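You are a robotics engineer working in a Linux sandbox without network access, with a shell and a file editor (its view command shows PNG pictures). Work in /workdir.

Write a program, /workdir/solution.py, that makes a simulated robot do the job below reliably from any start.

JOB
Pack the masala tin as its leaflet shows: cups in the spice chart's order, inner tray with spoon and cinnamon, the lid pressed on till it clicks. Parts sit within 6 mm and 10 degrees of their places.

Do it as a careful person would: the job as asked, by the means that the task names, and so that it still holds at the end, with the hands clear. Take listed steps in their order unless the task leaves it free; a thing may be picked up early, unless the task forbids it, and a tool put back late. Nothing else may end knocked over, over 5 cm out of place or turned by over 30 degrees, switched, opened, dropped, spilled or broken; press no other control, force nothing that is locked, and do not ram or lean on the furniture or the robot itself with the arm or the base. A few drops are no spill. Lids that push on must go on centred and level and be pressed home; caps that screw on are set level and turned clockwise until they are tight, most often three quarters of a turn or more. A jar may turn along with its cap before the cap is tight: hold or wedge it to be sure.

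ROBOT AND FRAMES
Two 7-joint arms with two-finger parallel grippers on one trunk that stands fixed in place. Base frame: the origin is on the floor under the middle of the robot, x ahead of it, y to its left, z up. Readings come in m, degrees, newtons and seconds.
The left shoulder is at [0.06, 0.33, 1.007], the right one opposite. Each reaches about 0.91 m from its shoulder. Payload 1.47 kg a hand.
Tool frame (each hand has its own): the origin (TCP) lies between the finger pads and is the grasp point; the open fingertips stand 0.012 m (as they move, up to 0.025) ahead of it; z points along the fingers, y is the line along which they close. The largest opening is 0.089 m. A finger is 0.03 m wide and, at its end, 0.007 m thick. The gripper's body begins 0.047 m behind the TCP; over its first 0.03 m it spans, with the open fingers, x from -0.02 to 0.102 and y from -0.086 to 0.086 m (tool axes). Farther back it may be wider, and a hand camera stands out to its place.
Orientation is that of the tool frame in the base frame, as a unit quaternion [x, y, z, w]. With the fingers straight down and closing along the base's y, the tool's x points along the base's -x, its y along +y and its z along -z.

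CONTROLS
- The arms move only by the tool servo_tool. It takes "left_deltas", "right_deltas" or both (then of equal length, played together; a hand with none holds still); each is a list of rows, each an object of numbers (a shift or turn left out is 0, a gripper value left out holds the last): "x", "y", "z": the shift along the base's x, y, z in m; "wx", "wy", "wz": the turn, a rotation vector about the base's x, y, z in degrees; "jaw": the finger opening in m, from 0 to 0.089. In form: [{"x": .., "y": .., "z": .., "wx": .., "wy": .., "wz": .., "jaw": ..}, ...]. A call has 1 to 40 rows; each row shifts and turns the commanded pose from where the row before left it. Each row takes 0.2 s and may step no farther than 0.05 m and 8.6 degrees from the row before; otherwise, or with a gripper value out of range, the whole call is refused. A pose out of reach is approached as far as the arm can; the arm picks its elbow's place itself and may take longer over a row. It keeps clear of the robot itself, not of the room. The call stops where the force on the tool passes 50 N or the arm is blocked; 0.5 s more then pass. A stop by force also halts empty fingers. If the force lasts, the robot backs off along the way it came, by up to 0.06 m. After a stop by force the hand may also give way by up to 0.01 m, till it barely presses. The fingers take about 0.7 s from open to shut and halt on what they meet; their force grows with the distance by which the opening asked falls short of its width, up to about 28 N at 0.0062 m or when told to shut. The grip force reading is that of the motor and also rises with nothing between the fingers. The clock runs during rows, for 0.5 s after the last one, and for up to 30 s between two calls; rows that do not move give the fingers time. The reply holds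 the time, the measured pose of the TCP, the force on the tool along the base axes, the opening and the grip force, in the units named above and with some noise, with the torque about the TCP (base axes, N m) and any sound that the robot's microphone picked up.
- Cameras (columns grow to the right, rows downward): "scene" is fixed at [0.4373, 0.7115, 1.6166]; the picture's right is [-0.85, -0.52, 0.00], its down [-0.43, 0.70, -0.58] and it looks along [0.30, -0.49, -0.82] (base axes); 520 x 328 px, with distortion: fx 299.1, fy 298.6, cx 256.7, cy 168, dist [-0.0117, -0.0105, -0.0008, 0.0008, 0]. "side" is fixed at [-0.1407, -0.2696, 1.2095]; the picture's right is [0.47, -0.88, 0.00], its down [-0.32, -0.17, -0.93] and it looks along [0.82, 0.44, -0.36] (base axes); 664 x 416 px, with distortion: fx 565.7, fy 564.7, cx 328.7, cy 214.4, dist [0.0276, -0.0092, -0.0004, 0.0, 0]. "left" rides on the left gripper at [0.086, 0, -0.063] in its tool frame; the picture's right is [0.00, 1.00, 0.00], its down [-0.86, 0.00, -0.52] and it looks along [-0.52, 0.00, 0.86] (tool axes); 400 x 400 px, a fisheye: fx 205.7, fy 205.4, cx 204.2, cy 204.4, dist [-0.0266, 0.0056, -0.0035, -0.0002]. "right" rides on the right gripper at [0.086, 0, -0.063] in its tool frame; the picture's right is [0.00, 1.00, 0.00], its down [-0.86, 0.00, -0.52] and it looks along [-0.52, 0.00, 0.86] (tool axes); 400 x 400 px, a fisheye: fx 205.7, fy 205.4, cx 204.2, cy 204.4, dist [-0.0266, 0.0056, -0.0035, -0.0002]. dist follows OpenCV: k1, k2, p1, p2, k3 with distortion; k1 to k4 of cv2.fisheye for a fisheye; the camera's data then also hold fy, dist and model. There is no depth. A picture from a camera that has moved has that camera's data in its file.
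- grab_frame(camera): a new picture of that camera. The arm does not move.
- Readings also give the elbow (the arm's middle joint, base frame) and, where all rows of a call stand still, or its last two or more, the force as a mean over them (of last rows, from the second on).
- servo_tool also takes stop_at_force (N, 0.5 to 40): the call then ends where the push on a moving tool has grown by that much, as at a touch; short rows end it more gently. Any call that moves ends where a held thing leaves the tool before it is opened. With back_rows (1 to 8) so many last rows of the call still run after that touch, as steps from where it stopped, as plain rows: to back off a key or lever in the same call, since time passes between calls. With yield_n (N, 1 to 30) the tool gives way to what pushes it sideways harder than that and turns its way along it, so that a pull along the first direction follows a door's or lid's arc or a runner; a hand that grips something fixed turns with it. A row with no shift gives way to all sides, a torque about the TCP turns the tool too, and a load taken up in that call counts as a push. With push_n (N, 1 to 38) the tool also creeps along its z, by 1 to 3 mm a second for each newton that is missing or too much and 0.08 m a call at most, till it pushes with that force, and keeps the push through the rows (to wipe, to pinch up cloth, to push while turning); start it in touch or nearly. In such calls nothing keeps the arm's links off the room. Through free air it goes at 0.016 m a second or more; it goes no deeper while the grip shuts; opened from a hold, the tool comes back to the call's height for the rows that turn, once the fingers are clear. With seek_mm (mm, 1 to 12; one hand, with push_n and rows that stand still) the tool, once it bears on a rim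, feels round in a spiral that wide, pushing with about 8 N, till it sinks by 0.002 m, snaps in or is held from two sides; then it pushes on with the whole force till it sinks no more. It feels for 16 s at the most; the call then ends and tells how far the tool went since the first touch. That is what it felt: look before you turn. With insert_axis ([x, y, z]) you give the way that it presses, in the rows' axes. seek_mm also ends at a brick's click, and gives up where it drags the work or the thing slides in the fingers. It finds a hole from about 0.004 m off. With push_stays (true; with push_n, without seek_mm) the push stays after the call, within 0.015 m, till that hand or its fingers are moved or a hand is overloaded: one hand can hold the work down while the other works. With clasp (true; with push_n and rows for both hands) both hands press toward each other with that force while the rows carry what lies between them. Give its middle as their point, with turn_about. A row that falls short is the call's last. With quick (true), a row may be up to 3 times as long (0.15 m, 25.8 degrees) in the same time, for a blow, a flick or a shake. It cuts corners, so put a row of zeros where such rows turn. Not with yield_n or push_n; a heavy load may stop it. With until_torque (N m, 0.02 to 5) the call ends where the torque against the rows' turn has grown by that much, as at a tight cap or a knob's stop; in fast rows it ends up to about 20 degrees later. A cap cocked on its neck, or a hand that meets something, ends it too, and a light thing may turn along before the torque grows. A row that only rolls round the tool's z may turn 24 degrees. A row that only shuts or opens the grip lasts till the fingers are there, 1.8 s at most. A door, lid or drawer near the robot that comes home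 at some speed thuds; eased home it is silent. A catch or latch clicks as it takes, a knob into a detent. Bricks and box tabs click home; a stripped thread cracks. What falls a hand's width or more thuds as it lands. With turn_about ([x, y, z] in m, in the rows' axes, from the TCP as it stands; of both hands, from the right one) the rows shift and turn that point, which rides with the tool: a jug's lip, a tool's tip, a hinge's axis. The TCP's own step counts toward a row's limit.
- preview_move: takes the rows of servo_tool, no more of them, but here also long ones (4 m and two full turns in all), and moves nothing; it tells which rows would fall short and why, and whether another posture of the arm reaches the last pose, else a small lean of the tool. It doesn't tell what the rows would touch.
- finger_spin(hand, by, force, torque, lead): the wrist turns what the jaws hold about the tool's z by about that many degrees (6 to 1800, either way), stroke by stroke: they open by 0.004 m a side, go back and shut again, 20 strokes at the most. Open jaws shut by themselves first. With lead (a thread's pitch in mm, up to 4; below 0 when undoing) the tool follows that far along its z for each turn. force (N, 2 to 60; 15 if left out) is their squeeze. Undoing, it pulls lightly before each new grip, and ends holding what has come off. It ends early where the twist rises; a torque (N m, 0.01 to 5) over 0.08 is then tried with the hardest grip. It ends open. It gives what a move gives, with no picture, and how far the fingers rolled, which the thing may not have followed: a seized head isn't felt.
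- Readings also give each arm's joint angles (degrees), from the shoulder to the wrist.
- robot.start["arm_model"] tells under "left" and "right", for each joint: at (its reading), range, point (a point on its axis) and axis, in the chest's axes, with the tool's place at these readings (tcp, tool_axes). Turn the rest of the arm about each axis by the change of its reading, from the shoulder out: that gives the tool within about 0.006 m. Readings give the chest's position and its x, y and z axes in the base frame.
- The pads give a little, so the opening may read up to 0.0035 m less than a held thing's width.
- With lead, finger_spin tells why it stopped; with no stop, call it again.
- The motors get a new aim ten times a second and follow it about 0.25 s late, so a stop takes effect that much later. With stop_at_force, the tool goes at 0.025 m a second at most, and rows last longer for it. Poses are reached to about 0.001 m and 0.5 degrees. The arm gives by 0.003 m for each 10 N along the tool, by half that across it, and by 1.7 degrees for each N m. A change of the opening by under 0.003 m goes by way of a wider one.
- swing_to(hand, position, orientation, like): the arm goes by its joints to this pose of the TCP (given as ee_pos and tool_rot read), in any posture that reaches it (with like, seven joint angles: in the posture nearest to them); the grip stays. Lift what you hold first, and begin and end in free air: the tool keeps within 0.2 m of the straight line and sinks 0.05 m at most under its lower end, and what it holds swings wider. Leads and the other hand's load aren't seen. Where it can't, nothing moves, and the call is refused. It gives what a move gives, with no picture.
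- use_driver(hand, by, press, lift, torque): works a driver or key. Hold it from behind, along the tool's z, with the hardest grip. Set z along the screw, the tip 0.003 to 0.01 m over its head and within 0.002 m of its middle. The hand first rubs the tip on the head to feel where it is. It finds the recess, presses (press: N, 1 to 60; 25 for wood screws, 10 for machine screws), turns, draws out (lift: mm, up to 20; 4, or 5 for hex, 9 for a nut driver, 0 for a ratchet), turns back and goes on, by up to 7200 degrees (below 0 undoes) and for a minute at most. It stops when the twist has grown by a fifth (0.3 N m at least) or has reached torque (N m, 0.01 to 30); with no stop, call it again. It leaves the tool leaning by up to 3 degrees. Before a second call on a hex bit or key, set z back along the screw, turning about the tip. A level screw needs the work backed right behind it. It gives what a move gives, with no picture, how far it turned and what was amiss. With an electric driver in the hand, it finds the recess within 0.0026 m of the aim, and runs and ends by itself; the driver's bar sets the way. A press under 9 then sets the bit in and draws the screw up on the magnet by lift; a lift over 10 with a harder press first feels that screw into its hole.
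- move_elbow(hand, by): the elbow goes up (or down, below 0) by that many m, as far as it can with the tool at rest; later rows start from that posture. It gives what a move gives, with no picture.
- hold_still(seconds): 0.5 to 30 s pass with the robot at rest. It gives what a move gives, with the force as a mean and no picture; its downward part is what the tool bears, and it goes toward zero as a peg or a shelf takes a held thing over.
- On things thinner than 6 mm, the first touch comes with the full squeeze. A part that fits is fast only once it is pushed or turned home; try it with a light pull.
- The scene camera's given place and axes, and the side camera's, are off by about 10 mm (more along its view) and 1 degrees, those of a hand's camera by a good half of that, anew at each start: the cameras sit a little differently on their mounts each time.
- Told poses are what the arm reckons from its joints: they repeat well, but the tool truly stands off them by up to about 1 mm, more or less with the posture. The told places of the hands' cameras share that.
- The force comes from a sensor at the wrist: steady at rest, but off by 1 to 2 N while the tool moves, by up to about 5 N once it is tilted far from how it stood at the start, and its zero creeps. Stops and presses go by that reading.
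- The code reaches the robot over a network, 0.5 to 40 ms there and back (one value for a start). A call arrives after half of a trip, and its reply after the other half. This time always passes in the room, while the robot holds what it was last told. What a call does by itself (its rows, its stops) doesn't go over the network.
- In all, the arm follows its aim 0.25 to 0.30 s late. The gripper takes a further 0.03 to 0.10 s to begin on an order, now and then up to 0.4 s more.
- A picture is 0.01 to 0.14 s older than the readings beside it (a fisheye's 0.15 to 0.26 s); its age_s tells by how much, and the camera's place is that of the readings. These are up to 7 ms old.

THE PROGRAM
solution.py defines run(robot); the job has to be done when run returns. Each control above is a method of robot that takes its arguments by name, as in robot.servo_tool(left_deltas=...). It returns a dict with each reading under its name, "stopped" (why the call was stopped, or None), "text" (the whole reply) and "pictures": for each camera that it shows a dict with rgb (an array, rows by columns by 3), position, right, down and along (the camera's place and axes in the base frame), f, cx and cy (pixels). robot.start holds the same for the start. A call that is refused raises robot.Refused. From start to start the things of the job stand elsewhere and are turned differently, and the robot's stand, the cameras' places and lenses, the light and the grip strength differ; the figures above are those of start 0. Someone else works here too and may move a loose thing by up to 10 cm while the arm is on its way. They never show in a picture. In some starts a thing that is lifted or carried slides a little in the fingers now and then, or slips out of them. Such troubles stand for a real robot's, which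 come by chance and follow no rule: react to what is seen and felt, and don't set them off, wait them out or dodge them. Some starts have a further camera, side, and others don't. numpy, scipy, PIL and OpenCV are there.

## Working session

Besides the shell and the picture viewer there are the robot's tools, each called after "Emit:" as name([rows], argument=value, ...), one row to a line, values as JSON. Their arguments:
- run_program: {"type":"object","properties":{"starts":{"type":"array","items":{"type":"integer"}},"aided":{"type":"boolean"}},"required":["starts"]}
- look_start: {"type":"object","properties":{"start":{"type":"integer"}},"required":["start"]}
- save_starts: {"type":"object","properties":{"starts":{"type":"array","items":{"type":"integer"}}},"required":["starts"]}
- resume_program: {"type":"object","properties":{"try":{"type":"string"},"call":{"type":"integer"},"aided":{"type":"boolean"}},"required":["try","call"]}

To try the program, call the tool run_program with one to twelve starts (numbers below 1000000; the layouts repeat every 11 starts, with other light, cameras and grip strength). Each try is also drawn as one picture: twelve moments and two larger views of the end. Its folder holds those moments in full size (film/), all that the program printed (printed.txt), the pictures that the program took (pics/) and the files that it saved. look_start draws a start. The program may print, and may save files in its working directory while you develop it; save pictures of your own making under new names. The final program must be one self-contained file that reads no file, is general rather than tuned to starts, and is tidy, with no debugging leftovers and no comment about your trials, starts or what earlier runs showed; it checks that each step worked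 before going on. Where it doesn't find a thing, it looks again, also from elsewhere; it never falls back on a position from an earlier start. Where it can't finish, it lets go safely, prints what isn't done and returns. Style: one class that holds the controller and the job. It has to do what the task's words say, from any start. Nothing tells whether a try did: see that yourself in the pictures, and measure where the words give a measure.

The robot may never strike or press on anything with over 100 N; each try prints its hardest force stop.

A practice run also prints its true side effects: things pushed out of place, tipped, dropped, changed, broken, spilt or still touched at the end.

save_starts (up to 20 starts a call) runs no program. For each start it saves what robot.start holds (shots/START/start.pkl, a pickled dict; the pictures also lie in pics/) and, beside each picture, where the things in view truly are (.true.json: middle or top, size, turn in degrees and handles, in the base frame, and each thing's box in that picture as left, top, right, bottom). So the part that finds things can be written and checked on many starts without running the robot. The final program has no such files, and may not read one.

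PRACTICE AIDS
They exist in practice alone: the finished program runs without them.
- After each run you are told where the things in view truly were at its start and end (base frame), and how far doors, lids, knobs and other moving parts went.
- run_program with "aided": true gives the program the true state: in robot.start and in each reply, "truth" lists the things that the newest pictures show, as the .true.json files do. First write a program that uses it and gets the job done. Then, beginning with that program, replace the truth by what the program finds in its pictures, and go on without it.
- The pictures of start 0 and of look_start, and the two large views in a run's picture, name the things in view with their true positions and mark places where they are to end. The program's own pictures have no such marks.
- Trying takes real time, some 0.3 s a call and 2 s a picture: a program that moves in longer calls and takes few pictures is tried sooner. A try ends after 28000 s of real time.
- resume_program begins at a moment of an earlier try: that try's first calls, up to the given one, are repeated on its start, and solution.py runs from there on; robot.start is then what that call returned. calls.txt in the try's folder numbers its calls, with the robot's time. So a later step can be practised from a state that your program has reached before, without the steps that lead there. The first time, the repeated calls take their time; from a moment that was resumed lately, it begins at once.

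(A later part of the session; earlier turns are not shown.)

```bash
cd /workdir && ls -la && wc -l core.py job.py good_038.py && cat core.py
```

```text
total 1820
drwxr-xr-x   7 agent agent   4096 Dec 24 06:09 .
drwxr-xr-x  22 root  root    4096 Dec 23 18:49 ..
-rw-r--r--   1 agent agent   4841 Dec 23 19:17 aid1.py
-rw-r--r--   1 agent agent   3618 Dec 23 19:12 cal0.py
-rw-r--r--   1 agent agent  57397 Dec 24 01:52 cand_023.py
-rw-r--r--   1 agent agent   2215 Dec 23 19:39 col0.py
-rw-r--r--   1 agent agent  34088 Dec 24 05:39 core.py
-rw-r--r--   1 agent agent  24759 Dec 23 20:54 core_v1.py
-rw-r--r--   1 agent agent  27952 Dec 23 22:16 core_v2.py
-rw-r--r--   1 agent agent  28324 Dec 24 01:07 core_v3.py
-rw-r--r--   1 agent agent  28385 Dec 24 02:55 core_v4.py
-rw-r--r--   1 agent agent  30612 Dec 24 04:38 core_v5.py
-rw-r--r--   1 agent agent  30640 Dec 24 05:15 core_v6.py
-rw-r--r--   1 agent agent   1141 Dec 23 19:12 corr.pkl
-rw-r--r--   1 agent agent    380 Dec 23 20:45 crop.py
-rw-r--r--   1 agent agent   4727 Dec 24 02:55 dbg.py
-rw-r--r--   1 agent agent    676 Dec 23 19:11 ds.py
-rw-r--r--   1 agent agent    620 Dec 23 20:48 e1.py
-rw-r--r--   1 agent agent    810 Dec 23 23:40 e10.py
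-rw-r--r--   1 agent agent   1353 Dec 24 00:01 e11.py
-rw-r--r--   1 agent agent   1194 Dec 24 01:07 e12.py
-rw-r--r--   1 agent agent    904 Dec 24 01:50 e13.py
-rw-r--r--   1 agent agent    829 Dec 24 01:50 e14.py
-rw-r--r--   1 agent agent    711 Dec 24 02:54 e15.py
-rw-r--r--   1 agent agent    843 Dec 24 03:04 e16.py
-rw-r--r--   1 agent agent    752 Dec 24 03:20 e17.py
-rw-r--r--   1 agent agent   1051 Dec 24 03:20 e18.py
-rw-r--r--   1 agent agent   1345 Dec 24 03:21 e19.py
-rw-r--r--   1 agent agent    987 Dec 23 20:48 e2.py
-rw-r--r--   1 agent agent    815 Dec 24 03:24 e20.py
-rw-r--r--   1 agent agent   1860 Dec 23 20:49 e3.py
-rw-r--r--   1 agent agent   2111 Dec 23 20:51 e4.py
-rw-r--r--   1 agent agent   1130 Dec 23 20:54 e5.py
-rw-r--r--   1 agent agent    994 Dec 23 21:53 e6.py
-rw-r--r--   1 agent agent    426 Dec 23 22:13 e7.py
-rw-r--r--   1 agent agent    585 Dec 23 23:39 e8.py
-rw-r--r--   1 agent agent   1744 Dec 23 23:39 e9.py
-rw-r--r--   1 agent agent  59566 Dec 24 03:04 full.py
-rw-r--r--   1 agent agent    875 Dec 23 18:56 geo.py
-rw-r--r--   1 agent agent  57188 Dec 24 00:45 good_020.py
-rw-r--r--   1 agent agent  57397 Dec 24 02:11 good_023.py
-rw-r--r--   1 agent agent  61060 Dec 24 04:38 good_034.py
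-rw-r--r--   1 agent agent  61345 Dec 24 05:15 good_038.py
-rw-r--r--   1 agent agent    888 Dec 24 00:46 inj.py
-rw-r--r--   1 agent agent  31201 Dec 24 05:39 job.py
-rw-r--r--   1 agent agent  24718 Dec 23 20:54 job_v1.py
-rw-r--r--   1 agent agent  26227 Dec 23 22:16 job_v2.py
-rw-r--r--   1 agent agent  28864 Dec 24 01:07 job_v3.py
-rw-r--r--   1 agent agent  29012 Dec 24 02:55 job_v4.py
-rw-r--r--   1 agent agent  30448 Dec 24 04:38 job_v5.py
-rw-r--r--   1 agent agent  30705 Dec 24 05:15 job_v6.py
-rw-r--r--   1 agent agent   1484 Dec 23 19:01 kin.py
-rw-r--r--   1 agent agent   1230 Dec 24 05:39 ln.py
-rw-r--r--   1 agent agent    972 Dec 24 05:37 ln2.py
-rw-r--r--   1 agent agent 122267 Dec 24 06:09 ln3.pkl
-rw-r--r--   1 agent agent   1825 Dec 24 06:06 ln3.py
-rw-r--r--   1 agent agent    678 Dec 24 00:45 meas.py
-rw-r--r--   1 agent agent    657 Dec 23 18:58 mm.py
-rw-r--r--   1 agent agent    745 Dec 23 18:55 mont.py
-rw-r--r--   1 agent agent 570675 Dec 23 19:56 obs.pkl
-rw-r--r--   1 agent agent   1025 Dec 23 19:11 per0.py
drwxr-xr-x   2 agent agent   4096 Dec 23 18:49 pics
drwxr-xr-x 143 agent agent   4096 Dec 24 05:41 runs
-rw-r--r--   1 agent agent   1036 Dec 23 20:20 rv.py
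drwxr-xr-x  22 agent agent   4096 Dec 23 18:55 shots
-rw-r--r--   1 agent agent    699 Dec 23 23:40 sm.py
-rw-r--r--   1 agent agent  71819 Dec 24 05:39 solution.py
drwxr-xr-x   3 agent agent   4096 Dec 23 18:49 start0
-rw-r--r--   1 agent agent    559 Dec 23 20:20 t0.py
-rw-r--r--   1 agent agent   1982 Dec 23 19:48 t1.py
-rw-r--r--   1 agent agent   1905 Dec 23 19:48 t2.py
-rw-r--r--   1 agent agent   1915 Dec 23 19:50 t3.py
-rw-r--r--   1 agent agent   2920 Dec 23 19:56 t4.py
-rw-r--r--   1 agent agent   1837 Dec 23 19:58 t5.py
-rw-r--r--   1 agent agent   1646 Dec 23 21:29 t6.py
-rw-r--r--   1 agent agent    343 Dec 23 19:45 tv.py
drwxr-xr-x   2 agent agent   4096 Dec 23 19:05 v
-rw-r--r--   1 agent agent   4404 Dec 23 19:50 v1.py
-rw-r--r--   1 agent agent   5992 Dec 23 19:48 v2.py
-rw-r--r--   1 agent agent   4069 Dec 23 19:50 v3.py
-rw-r--r--   1 agent agent  14465 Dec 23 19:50 vis.py
-rw-r--r--   1 agent agent   1275 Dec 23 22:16 xp.py
-rw-r--r--   1 agent agent    825 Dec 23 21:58 xp0.py
-rw-r--r--   1 agent agent   2244 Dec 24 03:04 xp1.py
-rw-r--r--   1 agent agent    763 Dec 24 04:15 xp2.py
-rw-r--r--   1 agent agent   1306 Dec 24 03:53 xp3.py
-rw-r--r--   1 agent agent   1803 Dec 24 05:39 xp_lean.py
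   638 core.py
   608 job.py
  1182 good_038.py
  2428 total
"""Packs the masala tin as its leaflet shows, by sight of the two hand cameras and by touch.

The left hand puts every part in; the right hand brings it the parts that it cannot reach.
Lengths are in metres, angles in degrees, places in the base frame.
"""
import functools
import itertools
from types import SimpleNamespace

import cv2
import numpy as np
from scipy.ndimage import gaussian_filter1d
from scipy.optimize import least_squares, minimize
from scipy.spatial.transform import Rotation

# ---------------------------------------------------------------- the room and the robot

TABLE = 0.74
TABLE_X, TABLE_Y = (0.50, 0.88), (-0.48, 0.76)  # the table's top in front of the leaflet and the chart
LEAFLET_LEAN = 0.52
SHOULDERS = {'left': np.array([0.06, 0.33, 1.007]), 'right': np.array([0.06, -0.33, 1.007])}
PARKS = {'left': np.array([0.56, 0.40, 0.94]), 'right': np.array([0.55, -0.33, 0.95])}
ELBOW_UP = [0, -10, 0, 125, 0, 55, 0]
CAMERA = np.array([0.086, 0.0, -0.063])
LEVEL = np.eye(3)
OPEN = 0.089
HALF_PAD = 0.015
PACKING_TILTS = range(0, 31, 2)
# Where the cameras look over the table from: hand, the camera's place, the tool's yaw.
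STANDS = [('left', (0.67, 0.52, 1.03), 10), ('left', (0.64, 0.40, 0.98), 80), ('left', (0.67, 0.28, 1.03), 0),
          ('left', (0.67, 0.04, 1.03), -20), ('left', (0.65, 0.10, 0.98), -80),
          ('right', (0.65, -0.26, 0.98), -70), ('right', (0.68, -0.28, 1.03), 0),
          ('right', (0.68, -0.08, 1.03), 20), ('right', (0.64, -0.05, 0.98), 80)]

# ---------------------------------------------------------------- the tin and its parts

TIN_FLOOR, CUP_RIMS, TIN_RIM = TABLE + 0.004, TABLE + 0.040, TABLE + 0.062
TIN_INSIDE = 0.0876
CARRY, OVER_ALL = TIN_RIM + 0.014, TIN_RIM + 0.065
# The spice chart: each cup's bearing from the tin's middle, counted from straight ahead; the salt stands in the middle.
CHART = {'turmeric': 0, 'mustard': 60, 'chilli': 120, 'cardamom': 180, 'clove': -120, 'coriander': -60}
CHART_RADIUS = 0.0575
FRAMES = {'spoon': 0.042, 'cinnamon': -0.042}
CUPS = ('chilli', 'mustard', 'turmeric', 'salt', 'coriander', 'clove', 'cardamom')
STEPS = CUPS + ('tray', 'cinnamon', 'spoon', 'lid')
TOPPLED = 'toppled cup'
# radius, height: its bulk; seat: the level of its foot when packed; ring: height and radius of the edge it is seen by;
# width, opening: the fingers' gap on it and on the way to it; hold: the height of their tips over its foot;
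# repeat: the turn that leaves it alike.
PARTS = {name: SimpleNamespace(radius=0.0277, height=0.036, seat=TIN_FLOOR, ring=(0.0355, 0.0269),
                               width=0.0545, opening=0.075, hold=0.026, repeat=None) for name in CUPS}
PARTS.update(
    tin=SimpleNamespace(radius=0.091, height=0.062, seat=TABLE, ring=(0.0615, 0.0884)),
    tray=SimpleNamespace(radius=0.086, height=0.019, seat=CUP_RIMS, ring=(0.0115, 0.085),
                         width=0.017, opening=0.036, hold=0.006, repeat=180),
    cinnamon=SimpleNamespace(radius=0.039, height=0.012, seat=CUP_RIMS + 0.003, ring=None,
                             width=0.023, opening=0.045, hold=0.002, repeat=180),
    spoon=SimpleNamespace(radius=0.039, height=0.011, seat=CUP_RIMS + 0.003, ring=None,
                          width=0.012, opening=0.036, hold=0.002, repeat=360),
    lid=SimpleNamespace(radius=0.094, height=0.038, seat=TABLE + 0.052, ring=(0.013, 0.0941),
                        width=0.029, opening=0.05, hold=0.022, repeat=None))
PARTS[TOPPLED] = SimpleNamespace(radius=0.033, height=0.055, seat=TABLE, ring=None,
                                 width=0.0545, opening=0.08, hold=0.013, repeat=180)
# Width, opening and hold for what may also be gripped by its ends.
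BY_ENDS = {'spoon': (0.076, OPEN, 0.001), TOPPLED: (0.036, 0.062, 0.018)}
# Colours are logarithms relative to the table's wood: brightness, red - green, green - blue; for spices also grain.
SPICES = {'chilli': (-0.35, 0.56, -0.08, 0.05), 'mustard': (-0.65, -0.20, -0.19, 0.07),
          'turmeric': (0.40, 0.04, 0.68, 0.05), 'salt': (0.80, -0.24, -0.17, 0.05),
          'coriander': (0.0, -0.11, 0.13, 0.18), 'clove': (-0.35, 0.05, -0.05, 0.09),
          'cardamom': (0.0, -0.47, 0.34, 0.15)}
SPICE_SPREAD = (0.3, 0.07, 0.08, 0.08)
MIRRORED_WOOD = (-0.4, 0.1, 0.17)
# For the long parts: the mix of the channels in which each stands out, its own colour, and its outline's height.
STICKS = {'cinnamon': SimpleNamespace(mix=(-0.1, 2.0, -0.75), colour=(-0.13, 0.15, 0.08), level=0.005),
          'spoon': SimpleNamespace(mix=(0.03, -0.6, 1.0), colour=(0.38, -0.03, 0.17), level=0.008)}
STICK_SPREAD = (0.35, 0.07, 0.1)
# Kinds of round edges: the channel and the derivative that show it, their gain, and how far outside the ring it lies.
EDGES = {'rim': ('bright', 2, -180, 0.0), 'disc': ('bright', 1, -35, 0.0),
         'salt': ('grey', 1, -35, 0.0012), 'spice': ('blue', 1, 20, -0.0011)}


# ---------------------------------------------------------------- geometry

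def heading(degrees):
    angle = np.radians(degrees)
    return np.stack([np.cos(angle), np.sin(angle)], -1)


def bearing(vector):
    return float(np.degrees(np.arctan2(vector[1], vector[0])))


def wrapped(degrees, repeat=360):
    return (degrees + repeat / 2) % repeat - repeat / 2


def turned(points, degrees):
    cos, sin = heading(degrees)
    return np.asarray(points) @ np.array([[cos, sin], [-sin, cos]])


def length(vectors):
    return np.linalg.norm(vectors, axis=-1)


def at_height(xy, z):
    xy = np.asarray(xy, float)
    return np.concatenate([xy, np.broadcast_to(z, xy.shape[:-1])[..., None]], -1)


def square(half, step):
    side = np.arange(-np.ceil(half / step), np.ceil(half / step) + 1) * step
    return np.dstack(np.meshgrid(side, side, indexing='ij'))


def on_table(xy, margin=0.0):
    x, y = xy[..., 0], xy[..., 1]
    return (x > TABLE_X[0] + margin) & (x < TABLE_X[1] - margin) & (y > TABLE_Y[0] + margin) & (y < TABLE_Y[1] - margin)


def leaning(turns):
    """The axes of what is turned from level by so much about x and y."""
    return Rotation.from_rotvec(at_height(turns, 0.0), degrees=True).as_matrix()


def tool_axes(yaw, tilt):
    """Fingers down, the camera's side toward yaw, and the fingers leaning that way by tilt."""
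    return Rotation.from_euler('ZYX', [yaw, -tilt, 180], degrees=True).as_matrix()


def finger_length(gap):
    """How far the fingertips stand ahead of the TCP at this opening."""
    return np.sqrt(0.055 ** 2 - (gap / 2 - 0.009) ** 2) - 0.0304


def corner_drop(tilt):
    """How far the lower corner of a leaning fingertip lies under its middle."""
    return HALF_PAD * np.sin(np.radians(abs(tilt)))


def lower_corners(gap):
    """The point, in tool axes, between those corners of the fingertips that are lowest when the tool leans."""
    return [-HALF_PAD, 0, finger_length(gap)]


def gripper_boxes(gap):
    """The extents, in tool axes, of the gripper's body and of each finger's pad, rib and links."""
    tip, inner = finger_length(gap), gap / 2
    boxes = [((-0.021, 0.021), (-0.06, 0.06), (-0.077, -0.047))]
    for side in (1, -1):
        boxes += [((-HALF_PAD, HALF_PAD), (side * inner, side * (inner + 0.007)), (tip - 0.045, tip)),
                  ((-0.008, 0.008), (side * inner, side * (inner + 0.014)), (tip - 0.045, tip - 0.008)),
                  ((-0.014, 0.014), (side * inner, side * (inner + 0.041)), (-0.06, tip - 0.045))]
    return boxes


@functools.lru_cache
def gripper_points(gap):
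    """Points all over the gripper, its camera and the wrist, in tool axes."""
    boxes = gripper_boxes(gap) + [((0.02, 0.102), (-0.04, 0.04), (-0.077, -0.047)),
                                  ((-0.04, 0.04), (-0.04, 0.04), (-0.16, -0.09))]
    return np.array([point for box in boxes for point in itertools.product(*(np.linspace(*span, 5) for span in box))])


def ahead(hand, point):
    """The yaw at which a hand points from its shoulder to this place."""
    return bearing(point[:2] - SHOULDERS[hand][:2])


def in_reach(hand, tcp, tool, spare=0.0):
    """Whether the arm gets its wrist to where this pose needs it, with so much to spare."""
    wrist = tcp - 0.247 * tool[:, 2] - SHOULDERS[hand]
    along = wrist @ tool[:, 2]
    return np.hypot(along, np.sqrt(wrist @ wrist - along ** 2) - 0.076) < 0.634 - spare


def make_hold(name, twist, tilt):
    """A way to hold a part: the tool's yaw against the part's, its tilt, and the part's foot in tool axes."""
    part, by_ends = PARTS[name], name in BY_ENDS and 45 < abs(twist) < 135
    width, opening, height = BY_ENDS[name] if by_ends else (part.width, part.opening, part.hold)
    tip = [-0.005 * (name == 'spoon') * np.cos(np.radians(twist)), 0, height + (name not in CUPS) * corner_drop(tilt)]
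    return SimpleNamespace(name=name, twist=twist, tilt=tilt, by_ends=by_ends, width=width, opening=opening,
                           offset=[0, 0, finger_length(width)] - tip @ tool_axes(0, tilt))


def pose_for(hold, xy, base, yaw, lean=LEVEL):
    """The tool's pose, at this yaw, that has the held part's foot at this place."""
    tool = lean @ tool_axes(yaw, hold.tilt)
    return at_height(xy, base) - tool @ hold.offset, tool


def can_work(hand, hold, xy, base, yaw, lean=LEVEL, spare=0.0):
    """Whether a hand can lift a part from this place, clear of the wall, the leaflet and the parked hand."""
    tcp, tool = pose_for(hold, xy, base, yaw, lean)
    lifts = [0.0, LEVEL[2] * (CARRY - base)] + ([] if lean is LEVEL else [lean[:, 2] * (OVER_ALL - base)])
    if abs(yaw) > 110 or not all(in_reach(hand, tcp + lift, tool, spare) for lift in lifts):
        return False
    x, y, z = (tcp + gripper_points(OPEN) @ tool.T).T
    own_side = tcp[1] > -0.17 if hand == 'left' else tcp[1] < 0.17
    return own_side and y.min() > TABLE_Y[0] and np.all(x < TABLE_X[1] + LEAFLET_LEAN * (z - TABLE))


# ---------------------------------------------------------------- pictures

def camera_pose(view, mount):
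    """The camera's true place and axes, given the error of its mount (shift and turn in its own axes)."""
    return view.told_place + view.told_axes @ mount[:3], view.told_axes @ Rotation.from_rotvec(mount[3:]).as_matrix()
< truncated lines 301-469 >
...= TABLE else 'spice')
    if name == 'salt' and base == TABLE and fit.score < 0.65:
        fit = fit_ring(view, xy, base + height, radius, reach, 0.002, 'salt')
    return fit


def see_cups(view, base, doubt=0.0, expected=()):
    """The cups on this level, sought also where they are expected. doubt is the share by which sizes may seem wrong."""
    height, radius = PARTS['salt'].ring
    rim, found = base + height, []
    places = [(xy, 0.003) for xy in ring_candidates(view, rim, radius, 0.001, 12)]
    for xy, reach in places + [(thing.xy, 0.006) for thing in expected]:
        name = spice_in(view, xy, rim)
        if name and slant(view, xy, rim) < 1.15:
            fit = fit_cup(view, name, xy, base, reach)
            least, slack = (0.45, 0.003) if (name, base) == ('salt', TIN_FLOOR) else (0.65, 0.002 + doubt * radius)
            if fit.score > least and fit.seen > 0.55 and abs(fit.radius - radius) < slack:
                found.append(sighting(view, name, base, fit))
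    return found


def see_toppled(view):
    """Cups that lie on their side on the table: grey patches, streaked along their axis and cut off at both ends."""
    z, found = TABLE + 0.048, []
    grid, step, pixels = top_view(view, z, 1.0)
    apart = length(square(0.034, step))
    core, inner, around = (mask / mask.sum() for mask in (apart < 0.014, apart < 0.021, np.abs(apart - 0.031) < 0.003))
    contrast = correlate(read(view.grey, pixels), inner - around) * (correlate(is_free(view, pixels), inner) > 0.99)
    by_x, by_y = np.gradient(cv2.GaussianBlur(read(view.bright, pixels), (0, 0), 0.001 / step))
    streaks = np.dstack([correlate(by_y ** 2 - by_x ** 2, core), correlate(-2 * by_x * by_y, core)])
    lines = np.dstack(np.meshgrid([-0.011, 0.011, -0.025, 0.025], np.linspace(-0.012, 0.012, 9)))
    for index in peaks(contrast * on_table(grid), 0.33, 0.03 / step, 6):
        xy, yaw = grid[index], bearing(streaks[index]) / 2
        grey = np.median(read(view.grey, project(view, at_height(xy + turned(lines, yaw), z))), axis=0)
        fit = SimpleNamespace(xy=xy, score=np.min(grey[:2] - grey[2:]), seen=1.0)
        if fit.score > 0.28 and slant(view, xy, z) < 0.9:
            found.append(sighting(view, TOPPLED, TABLE, fit, yaw))
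    return found


def shows_base(view, middle, yaw):
    """Whether the end of a toppled cup that faces this way is its base, which mirrors the wood, and not its mouth."""
    along, across = np.meshgrid(np.arange(0.013, 0.028, 0.0005), np.linspace(-0.012, 0.012, 13))
    lines = at_height(middle[:2] + turned(np.dstack([along, across]), yaw), middle[2])
    misfit = length((np.median(read(view.colour, project(view, lines)), axis=0) - MIRRORED_WOOD) / (0.4, 0.06, 0.08))
    return np.sum(misfit < 1.4) > 4


def see_discs(view, name, base, doubt=0.0, share=0.55):
    """The tin, the tray or the lid on this level, if at least this share of its edge is in sight."""
    height, radius = PARTS[name].ring
    slack, found = 0.0015 + doubt * radius, []
    for xy in ring_candidates(view, base + height, radius, 0.002, 3):
        fit = fit_ring(view, xy, base + height, radius, 0.006, slack, kind='rim' if name == 'tin' else 'disc')
        if (fit.score > 0.68 and fit.seen > share and slant(view, fit.xy, base + height) < 1.1
                and abs(fit.radius - radius) < slack + 0.0005):
            found.append(sighting(view, name, base, fit))
    return found


def frames_yaw(view, xy, base, lean=LEVEL):
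    """The direction of the tray's two frames, or None if they do not stand out."""
    along, across = np.linspace(-0.038, 0.038, 20), np.arange(-20, 21) * 0.0004
    lines = np.concatenate([np.dstack(np.meshgrid(along, offset + across, indexing='ij'))
                            for offset in (-0.0595, -0.025, 0.025, 0.0595)])
    blur = pixel_size(view, at_height(xy, base)) / 0.0004
    yaws, scores = np.arange(-90, 90, 0.5), []
    for yaw in yaws:
        pixels = project(view, at_height(xy, base) + at_height(turned(lines, yaw), 0.005) @ lean.T)
        bend = gaussian_filter1d(read(view.bright, pixels), blur, axis=1, order=2) * blur ** 2 * is_free(view, pixels)
        scores.append(np.mean(np.tanh(bend / 0.02).reshape(4, len(along), -1).mean(1)[:, 10:-10] ** 2))
    scores = gaussian_filter1d(scores, 2.0, mode='wrap')
    return yaws[scores.argmax()] if scores.max() > 3 * np.median(scores) else None


def see_packed_tray(view, middle):
    """The tray in the tin with this middle, known by its dark knob and its frames; or None."""
    height, radius = PARTS['tray'].ring
    fit = fit_ring(view, middle, CUP_RIMS + height, radius - 0.001, 0.003, 0.001, kind='disc')
    knob, around = (patch(view, fit.xy, CUP_RIMS + 0.017, *span)[:, 0] for span in ((0.0, 0.004), (0.016, 0.022)))
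    if len(knob) == 0 or len(around) == 0 or np.median(around) - np.median(knob) < 0.3:
        return None
    yaw = frames_yaw(view, fit.xy, CUP_RIMS)
    return None if yaw is None else sighting(view, 'tray', CUP_RIMS, fit, yaw)


def knob_sights(view, name):
    """The lines of sight to dark spots of the size of a disc's knob, scaled to a fall of one metre."""
    grid, step, pixels = top_view(view, TIN_RIM, 1.0)
    width = PARTS[name].width
    apart = length(square(1.2 * width, step)) / width
    knob, around = (mask / mask.sum() for mask in (apart < 0.4, np.abs(apart - 1.0) < 0.2))
    contrast = correlate(read(view.bright, pixels), around - knob) * (correlate(is_free(view, pixels), knob) > 0.99)
    return [(at_height(grid[index], TIN_RIM) - view.place) / (view.place[2] - TIN_RIM)
            for index in peaks(contrast * on_table(grid), 0.4, width / step, 3)]


def edge_steps(view, name, poses, width):
    """The contrast across a disc's edge and across its knob's, point by point, for poses of foot (mm) and lean."""
    part, normals = PARTS[name], at_height(heading(np.arange(0, 360, 6)), 0.0)
    outward = np.r_[normals, -normals[::4]]
    edges = np.r_[normals * part.ring[1] + [0, 0, part.ring[0]], normals[::4] * part.width / 2 + [0, 0, part.height]]
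    points = np.r_[edges - width * outward, edges + width * outward] @ leaning(poses[:, 3:]).transpose(0, 2, 1)
    pixels = project(view, poses[:, None, :3] / 1000 + points)
    steel, other = np.split(np.where(is_free(view, pixels), read(view.bright + GW * view.grey, pixels), np.nan), 2, axis=1)
    return np.tanh((steel - other) / TS)


def see_leaning(view, name):
    """The tray or the lid lying askew, as it does on the tin's rim: a dark knob with an edge round it. Or None."""
    def unlikeness(poses, width):
        return -np.nan_to_num(edge_steps(view, name, np.atleast_2d(poses), width)).mean(1).squeeze()

    leans, found = square(44, 4).reshape(-1, 2), []
    leans = leans[length(leans) < 46]
    for sight, level in itertools.product(knob_sights(view, name), TABLE + np.array([0.03, 0.06, 0.09])):
        knobs = view.place + np.outer(view.place[2] - level - np.arange(-0.015, 0.015, 0.003), sight)
        feet = knobs[:, None] - 0.7 * PARTS[name].height * leaning(leans)[:, :, 2]
        poses = np.c_[1000 * feet.reshape(-1, 3), np.tile(leans, (len(knobs), 1))]
        pose = poses[unlikeness(poses, 0.005).argmin()]
        for width in (0.004, 0.0015):
            pose = minimize(unlikeness, pose, args=width, method='Nelder-Mead',
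                            options={'initial_simplex': pose + 3 * np.eye(6, 5, -1), 'xatol': 0.1, 'fatol': 1e-3}).x
        steps, base, lean = edge_steps(view, name, pose[None], 0.0015)[0], pose[2] / 1000, leaning(pose[3:])
        fit = SimpleNamespace(xy=pose[:2] / 1000, score=np.nanmean(steps), seen=np.isfinite(steps).mean(), pose=pose, knob=np.nan_to_num(steps[60:]).mean())
        if RAW or (fit.score > 0.6 and fit.seen > 0.7 and fit.knob > 0.3 and slant(view, fit.xy, base) < 0.8):
            yaw = frames_yaw(view, fit.xy, base, lean) if name == 'tray' and fit.score > 0.5 else 0.0
            found.append(sighting(view, name, base, fit, yaw, lean))
    return [seen for seen in found if RAW or seen.yaw is not None]


GW, TS, RAW = 1.0, 0.3, False


def stick_shape(name, local):
    """How far points lie inside the outline of the cinnamon or the spoon (bowl toward +x), and how they stand out."""
    along, across = local[..., 0], np.abs(local[..., 1])
    if name == 'cinnamon':
        depth = np.minimum(0.037 - np.abs(along), 0.0115 - across)
        return depth, np.clip(depth / 0.002 + 0.5, 0, 1) * (1 + 0.5 * np.exp(-(across / 0.002) ** 2))
    handle = np.minimum(0.0055 - across, 0.026 - np.abs(along + 0.012))
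    depth = np.maximum(0.013 - np.hypot(along - 0.025, across), handle)
    return depth, np.clip(depth / 0.002 + 0.5, 0, 1)


def stick_candidates(view, name, z):
    """Places and turns at which the top view is most like the part's outline."""
    grid, step, pixels = top_view(view, z, 2.0)
    mixed = cv2.GaussianBlur(view.colour @ np.float32(STICKS[name].mix), (0, 0), 0.8)
    image = read(mixed, pixels) * is_free(view, pixels)
    offsets = square(0.047, step)
    best, turn = np.zeros(image.shape), np.zeros(image.shape)
    for yaw in range(0, PARTS[name].repeat, 12):
        depth, shape = stick_shape(name, turned(offsets, -yaw))
        window = (depth > -0.008) / np.sum(depth > -0.008)
        shape = shape - np.sum(window * shape)
        spread = correlate(image ** 2, window) - correlate(image, window) ** 2
        score = correlate(image, window * shape) / np.sqrt((spread + 0.03 ** 2) * np.sum(window * shape ** 2))
        turn[score > best] = yaw
        best = np.maximum(best, score)
    return [(grid[index], turn[index]) for index in peaks(best * on_table(grid), 0.4, 0.02 / step, 3)]


def fit_stick(view, name, xy, yaw, z):
    """The place and turn near these at which the picture is most like the part's outline."""
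    image = view.colour @ np.float32(STICKS[name].mix)
    local = square(0.046, 0.0013)
    depth, shape = stick_shape(name, local)
    local, shape, depth = local[depth > -0.007][None], shape[depth > -0.007], depth[depth > -0.007]

    def pixels(pose):
        return project(view, at_height(pose[:2] / 1000 + turned(local, pose[2]), z))

    def unlikeness(pose):
        where = pixels(pose)
        (own, shared), (_, spread) = np.cov(shape, read(image, where)[0], aweights=read(view.free, where)[0] + 1e-6)
        return -shared / np.sqrt(own * (spread + 0.02 ** 2) + 1e-12)

    start = np.r_[1000 * xy, yaw]
    best = minimize(unlikeness, start, method='Nelder-Mead',
                    options={'initial_simplex': start + 3 * np.eye(4, 3, -1), 'xatol': 0.1, 'fatol': 1e-3})
    free = is_free(view, pixels(best.x))[0]
    inside = read(view.colour, pixels(best.x))[0][free & (depth > 0.002)]
    misfit = length((np.median(inside, axis=0) - STICKS[name].colour) / STICK_SPREAD) if len(inside) else np.inf
    return SimpleNamespace(xy=best.x[:2] / 1000, yaw=wrapped(best.x[2], PARTS[name].repeat), score=-best.fun,
                           seen=free.mean(), misfit=misfit)


def shows_hollow(view, spoon):
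    """Whether the spoon's bowl shows the bright rim that it has only when it lies the right way up."""
    bowl = spoon.xy + 0.025 * heading(spoon.yaw)
    return fit_ring(view, bowl, spoon.base + 0.0105, 0.012, 0.002, 0.0003).score > 0.56


def see_sticks(view, name, base, expected=()):
    """The cinnamon or the spoon on this level. Where it is expected, a fainter likeness will do."""
    z, found = base + STICKS[name].level, []
    places = [(xy, yaw, 0.74) for xy, yaw in stick_candidates(view, name, z)]
    for xy, yaw, least in places + [(thing.xy, thing.yaw, 0.58) for thing in expected]:
        fits = [fit_stick(view, name, xy, yaw + flip, z) for flip in range(0, PARTS[name].repeat, 180)]
        fit = max(fits, key=lambda fit: fit.score)
        if fit.score > least and fit.misfit < 3.5 and fit.seen > 0.75 and slant(view, fit.xy, z) < 1.15:
            found.append(sighting(view, name, base, fit, fit.yaw))
            found[-1].upright = name != 'spoon' or shows_hollow(view, found[-1])
    return found


def see(view, name, base, expected=()):
    """The best sighting of a thing on this level, or None."""
    if name in CUPS:
        found = [cup for cup in see_cups(view, base, expected=expected) if cup.name == name]
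    elif name in STICKS:
        found = see_sticks(view, name, base, expected)
    else:
        found = see_discs(view, name, base)
    best = max(found, key=lambda thing: thing.rank, default=None)
    if best and name == 'tray':
        best.yaw = frames_yaw(view, best.xy, base)
    return best if best and best.yaw is not None else None


def see_tin(view, expected):
    """The middle of the tin, or None. Where it is expected, a short stretch of its rim will do."""
    height, radius = PARTS['tin'].ring
    fit = fit_ring(view, expected, TABLE + height, radius, 0.006, 0.0)
    found = [tin.xy for tin in see_discs(view, 'tin', TABLE, share=0.3)] + [fit.xy] * int(fit.score > 0.6)
    return min(found, key=lambda xy: length(xy - expected) // 0.01, default=None)


def see_round_things(view, doubt=0.0):
    """The cups, tin, tray and lid on the table. Of two discs in one place the clearer one counts."""
    discs = []
    for disc in sorted((disc for name in ('tin', 'tray', 'lid') for disc in see_discs(view, name, TABLE, doubt)),
                       key=lambda disc: -disc.fit.score):
        if all(length(disc.xy - other.xy) > 0.12 for other in discs):
            discs.append(disc)
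    return discs + see_cups(view, TABLE, doubt)


def fit_mounts(sightings):
    """The errors of the two cameras' mounts with which all views agree best on the edges of the round things."""
    sightings = [seen for seen in sightings if seen.name != 'salt']
    places = {name: np.median([seen.xy for seen in sightings if seen.name == name], axis=0)
              for name in sorted({seen.name for seen in sightings})}
    edges = [(seen, list(places).index(seen.name), rays(seen.view, seen.fit.edge))
             for seen in sightings if length(seen.xy - places[seen.name]) < 0.025]

    def misses(unknowns):
        mounts, middles = dict(zip(SHOULDERS, unknowns[:12].reshape(2, 6))), unknowns[12:].reshape(-1, 2)
        errors = [unknowns[:12] / np.tile([0.003] * 3 + [0.005] * 3, 2)]
        for seen, index, directions in edges:
            height, radius = PARTS[seen.name].ring
            place, axes = camera_pose(seen.view, mounts[seen.view.hand])
            way = directions @ axes.T
            distance = (TABLE + height - place[2]) / way[:, 2]
            miss = length(place[:2] + way[:, :2] * distance[:, None] - middles[index]) - radius
            errors.append(miss / distance * seen.view.focal[0])
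        return np.concatenate(errors)

    start = np.r_[np.zeros(12), np.ravel(list(places.values()))]
    for loss in ('soft_l1', 'cauchy'):
        start = least_squares(misses, start, loss=loss, f_scale=0.5, x_scale=0.001, max_nfev=40).x
    return dict(zip(SHOULDERS, start[:12].reshape(2, 6)))
```

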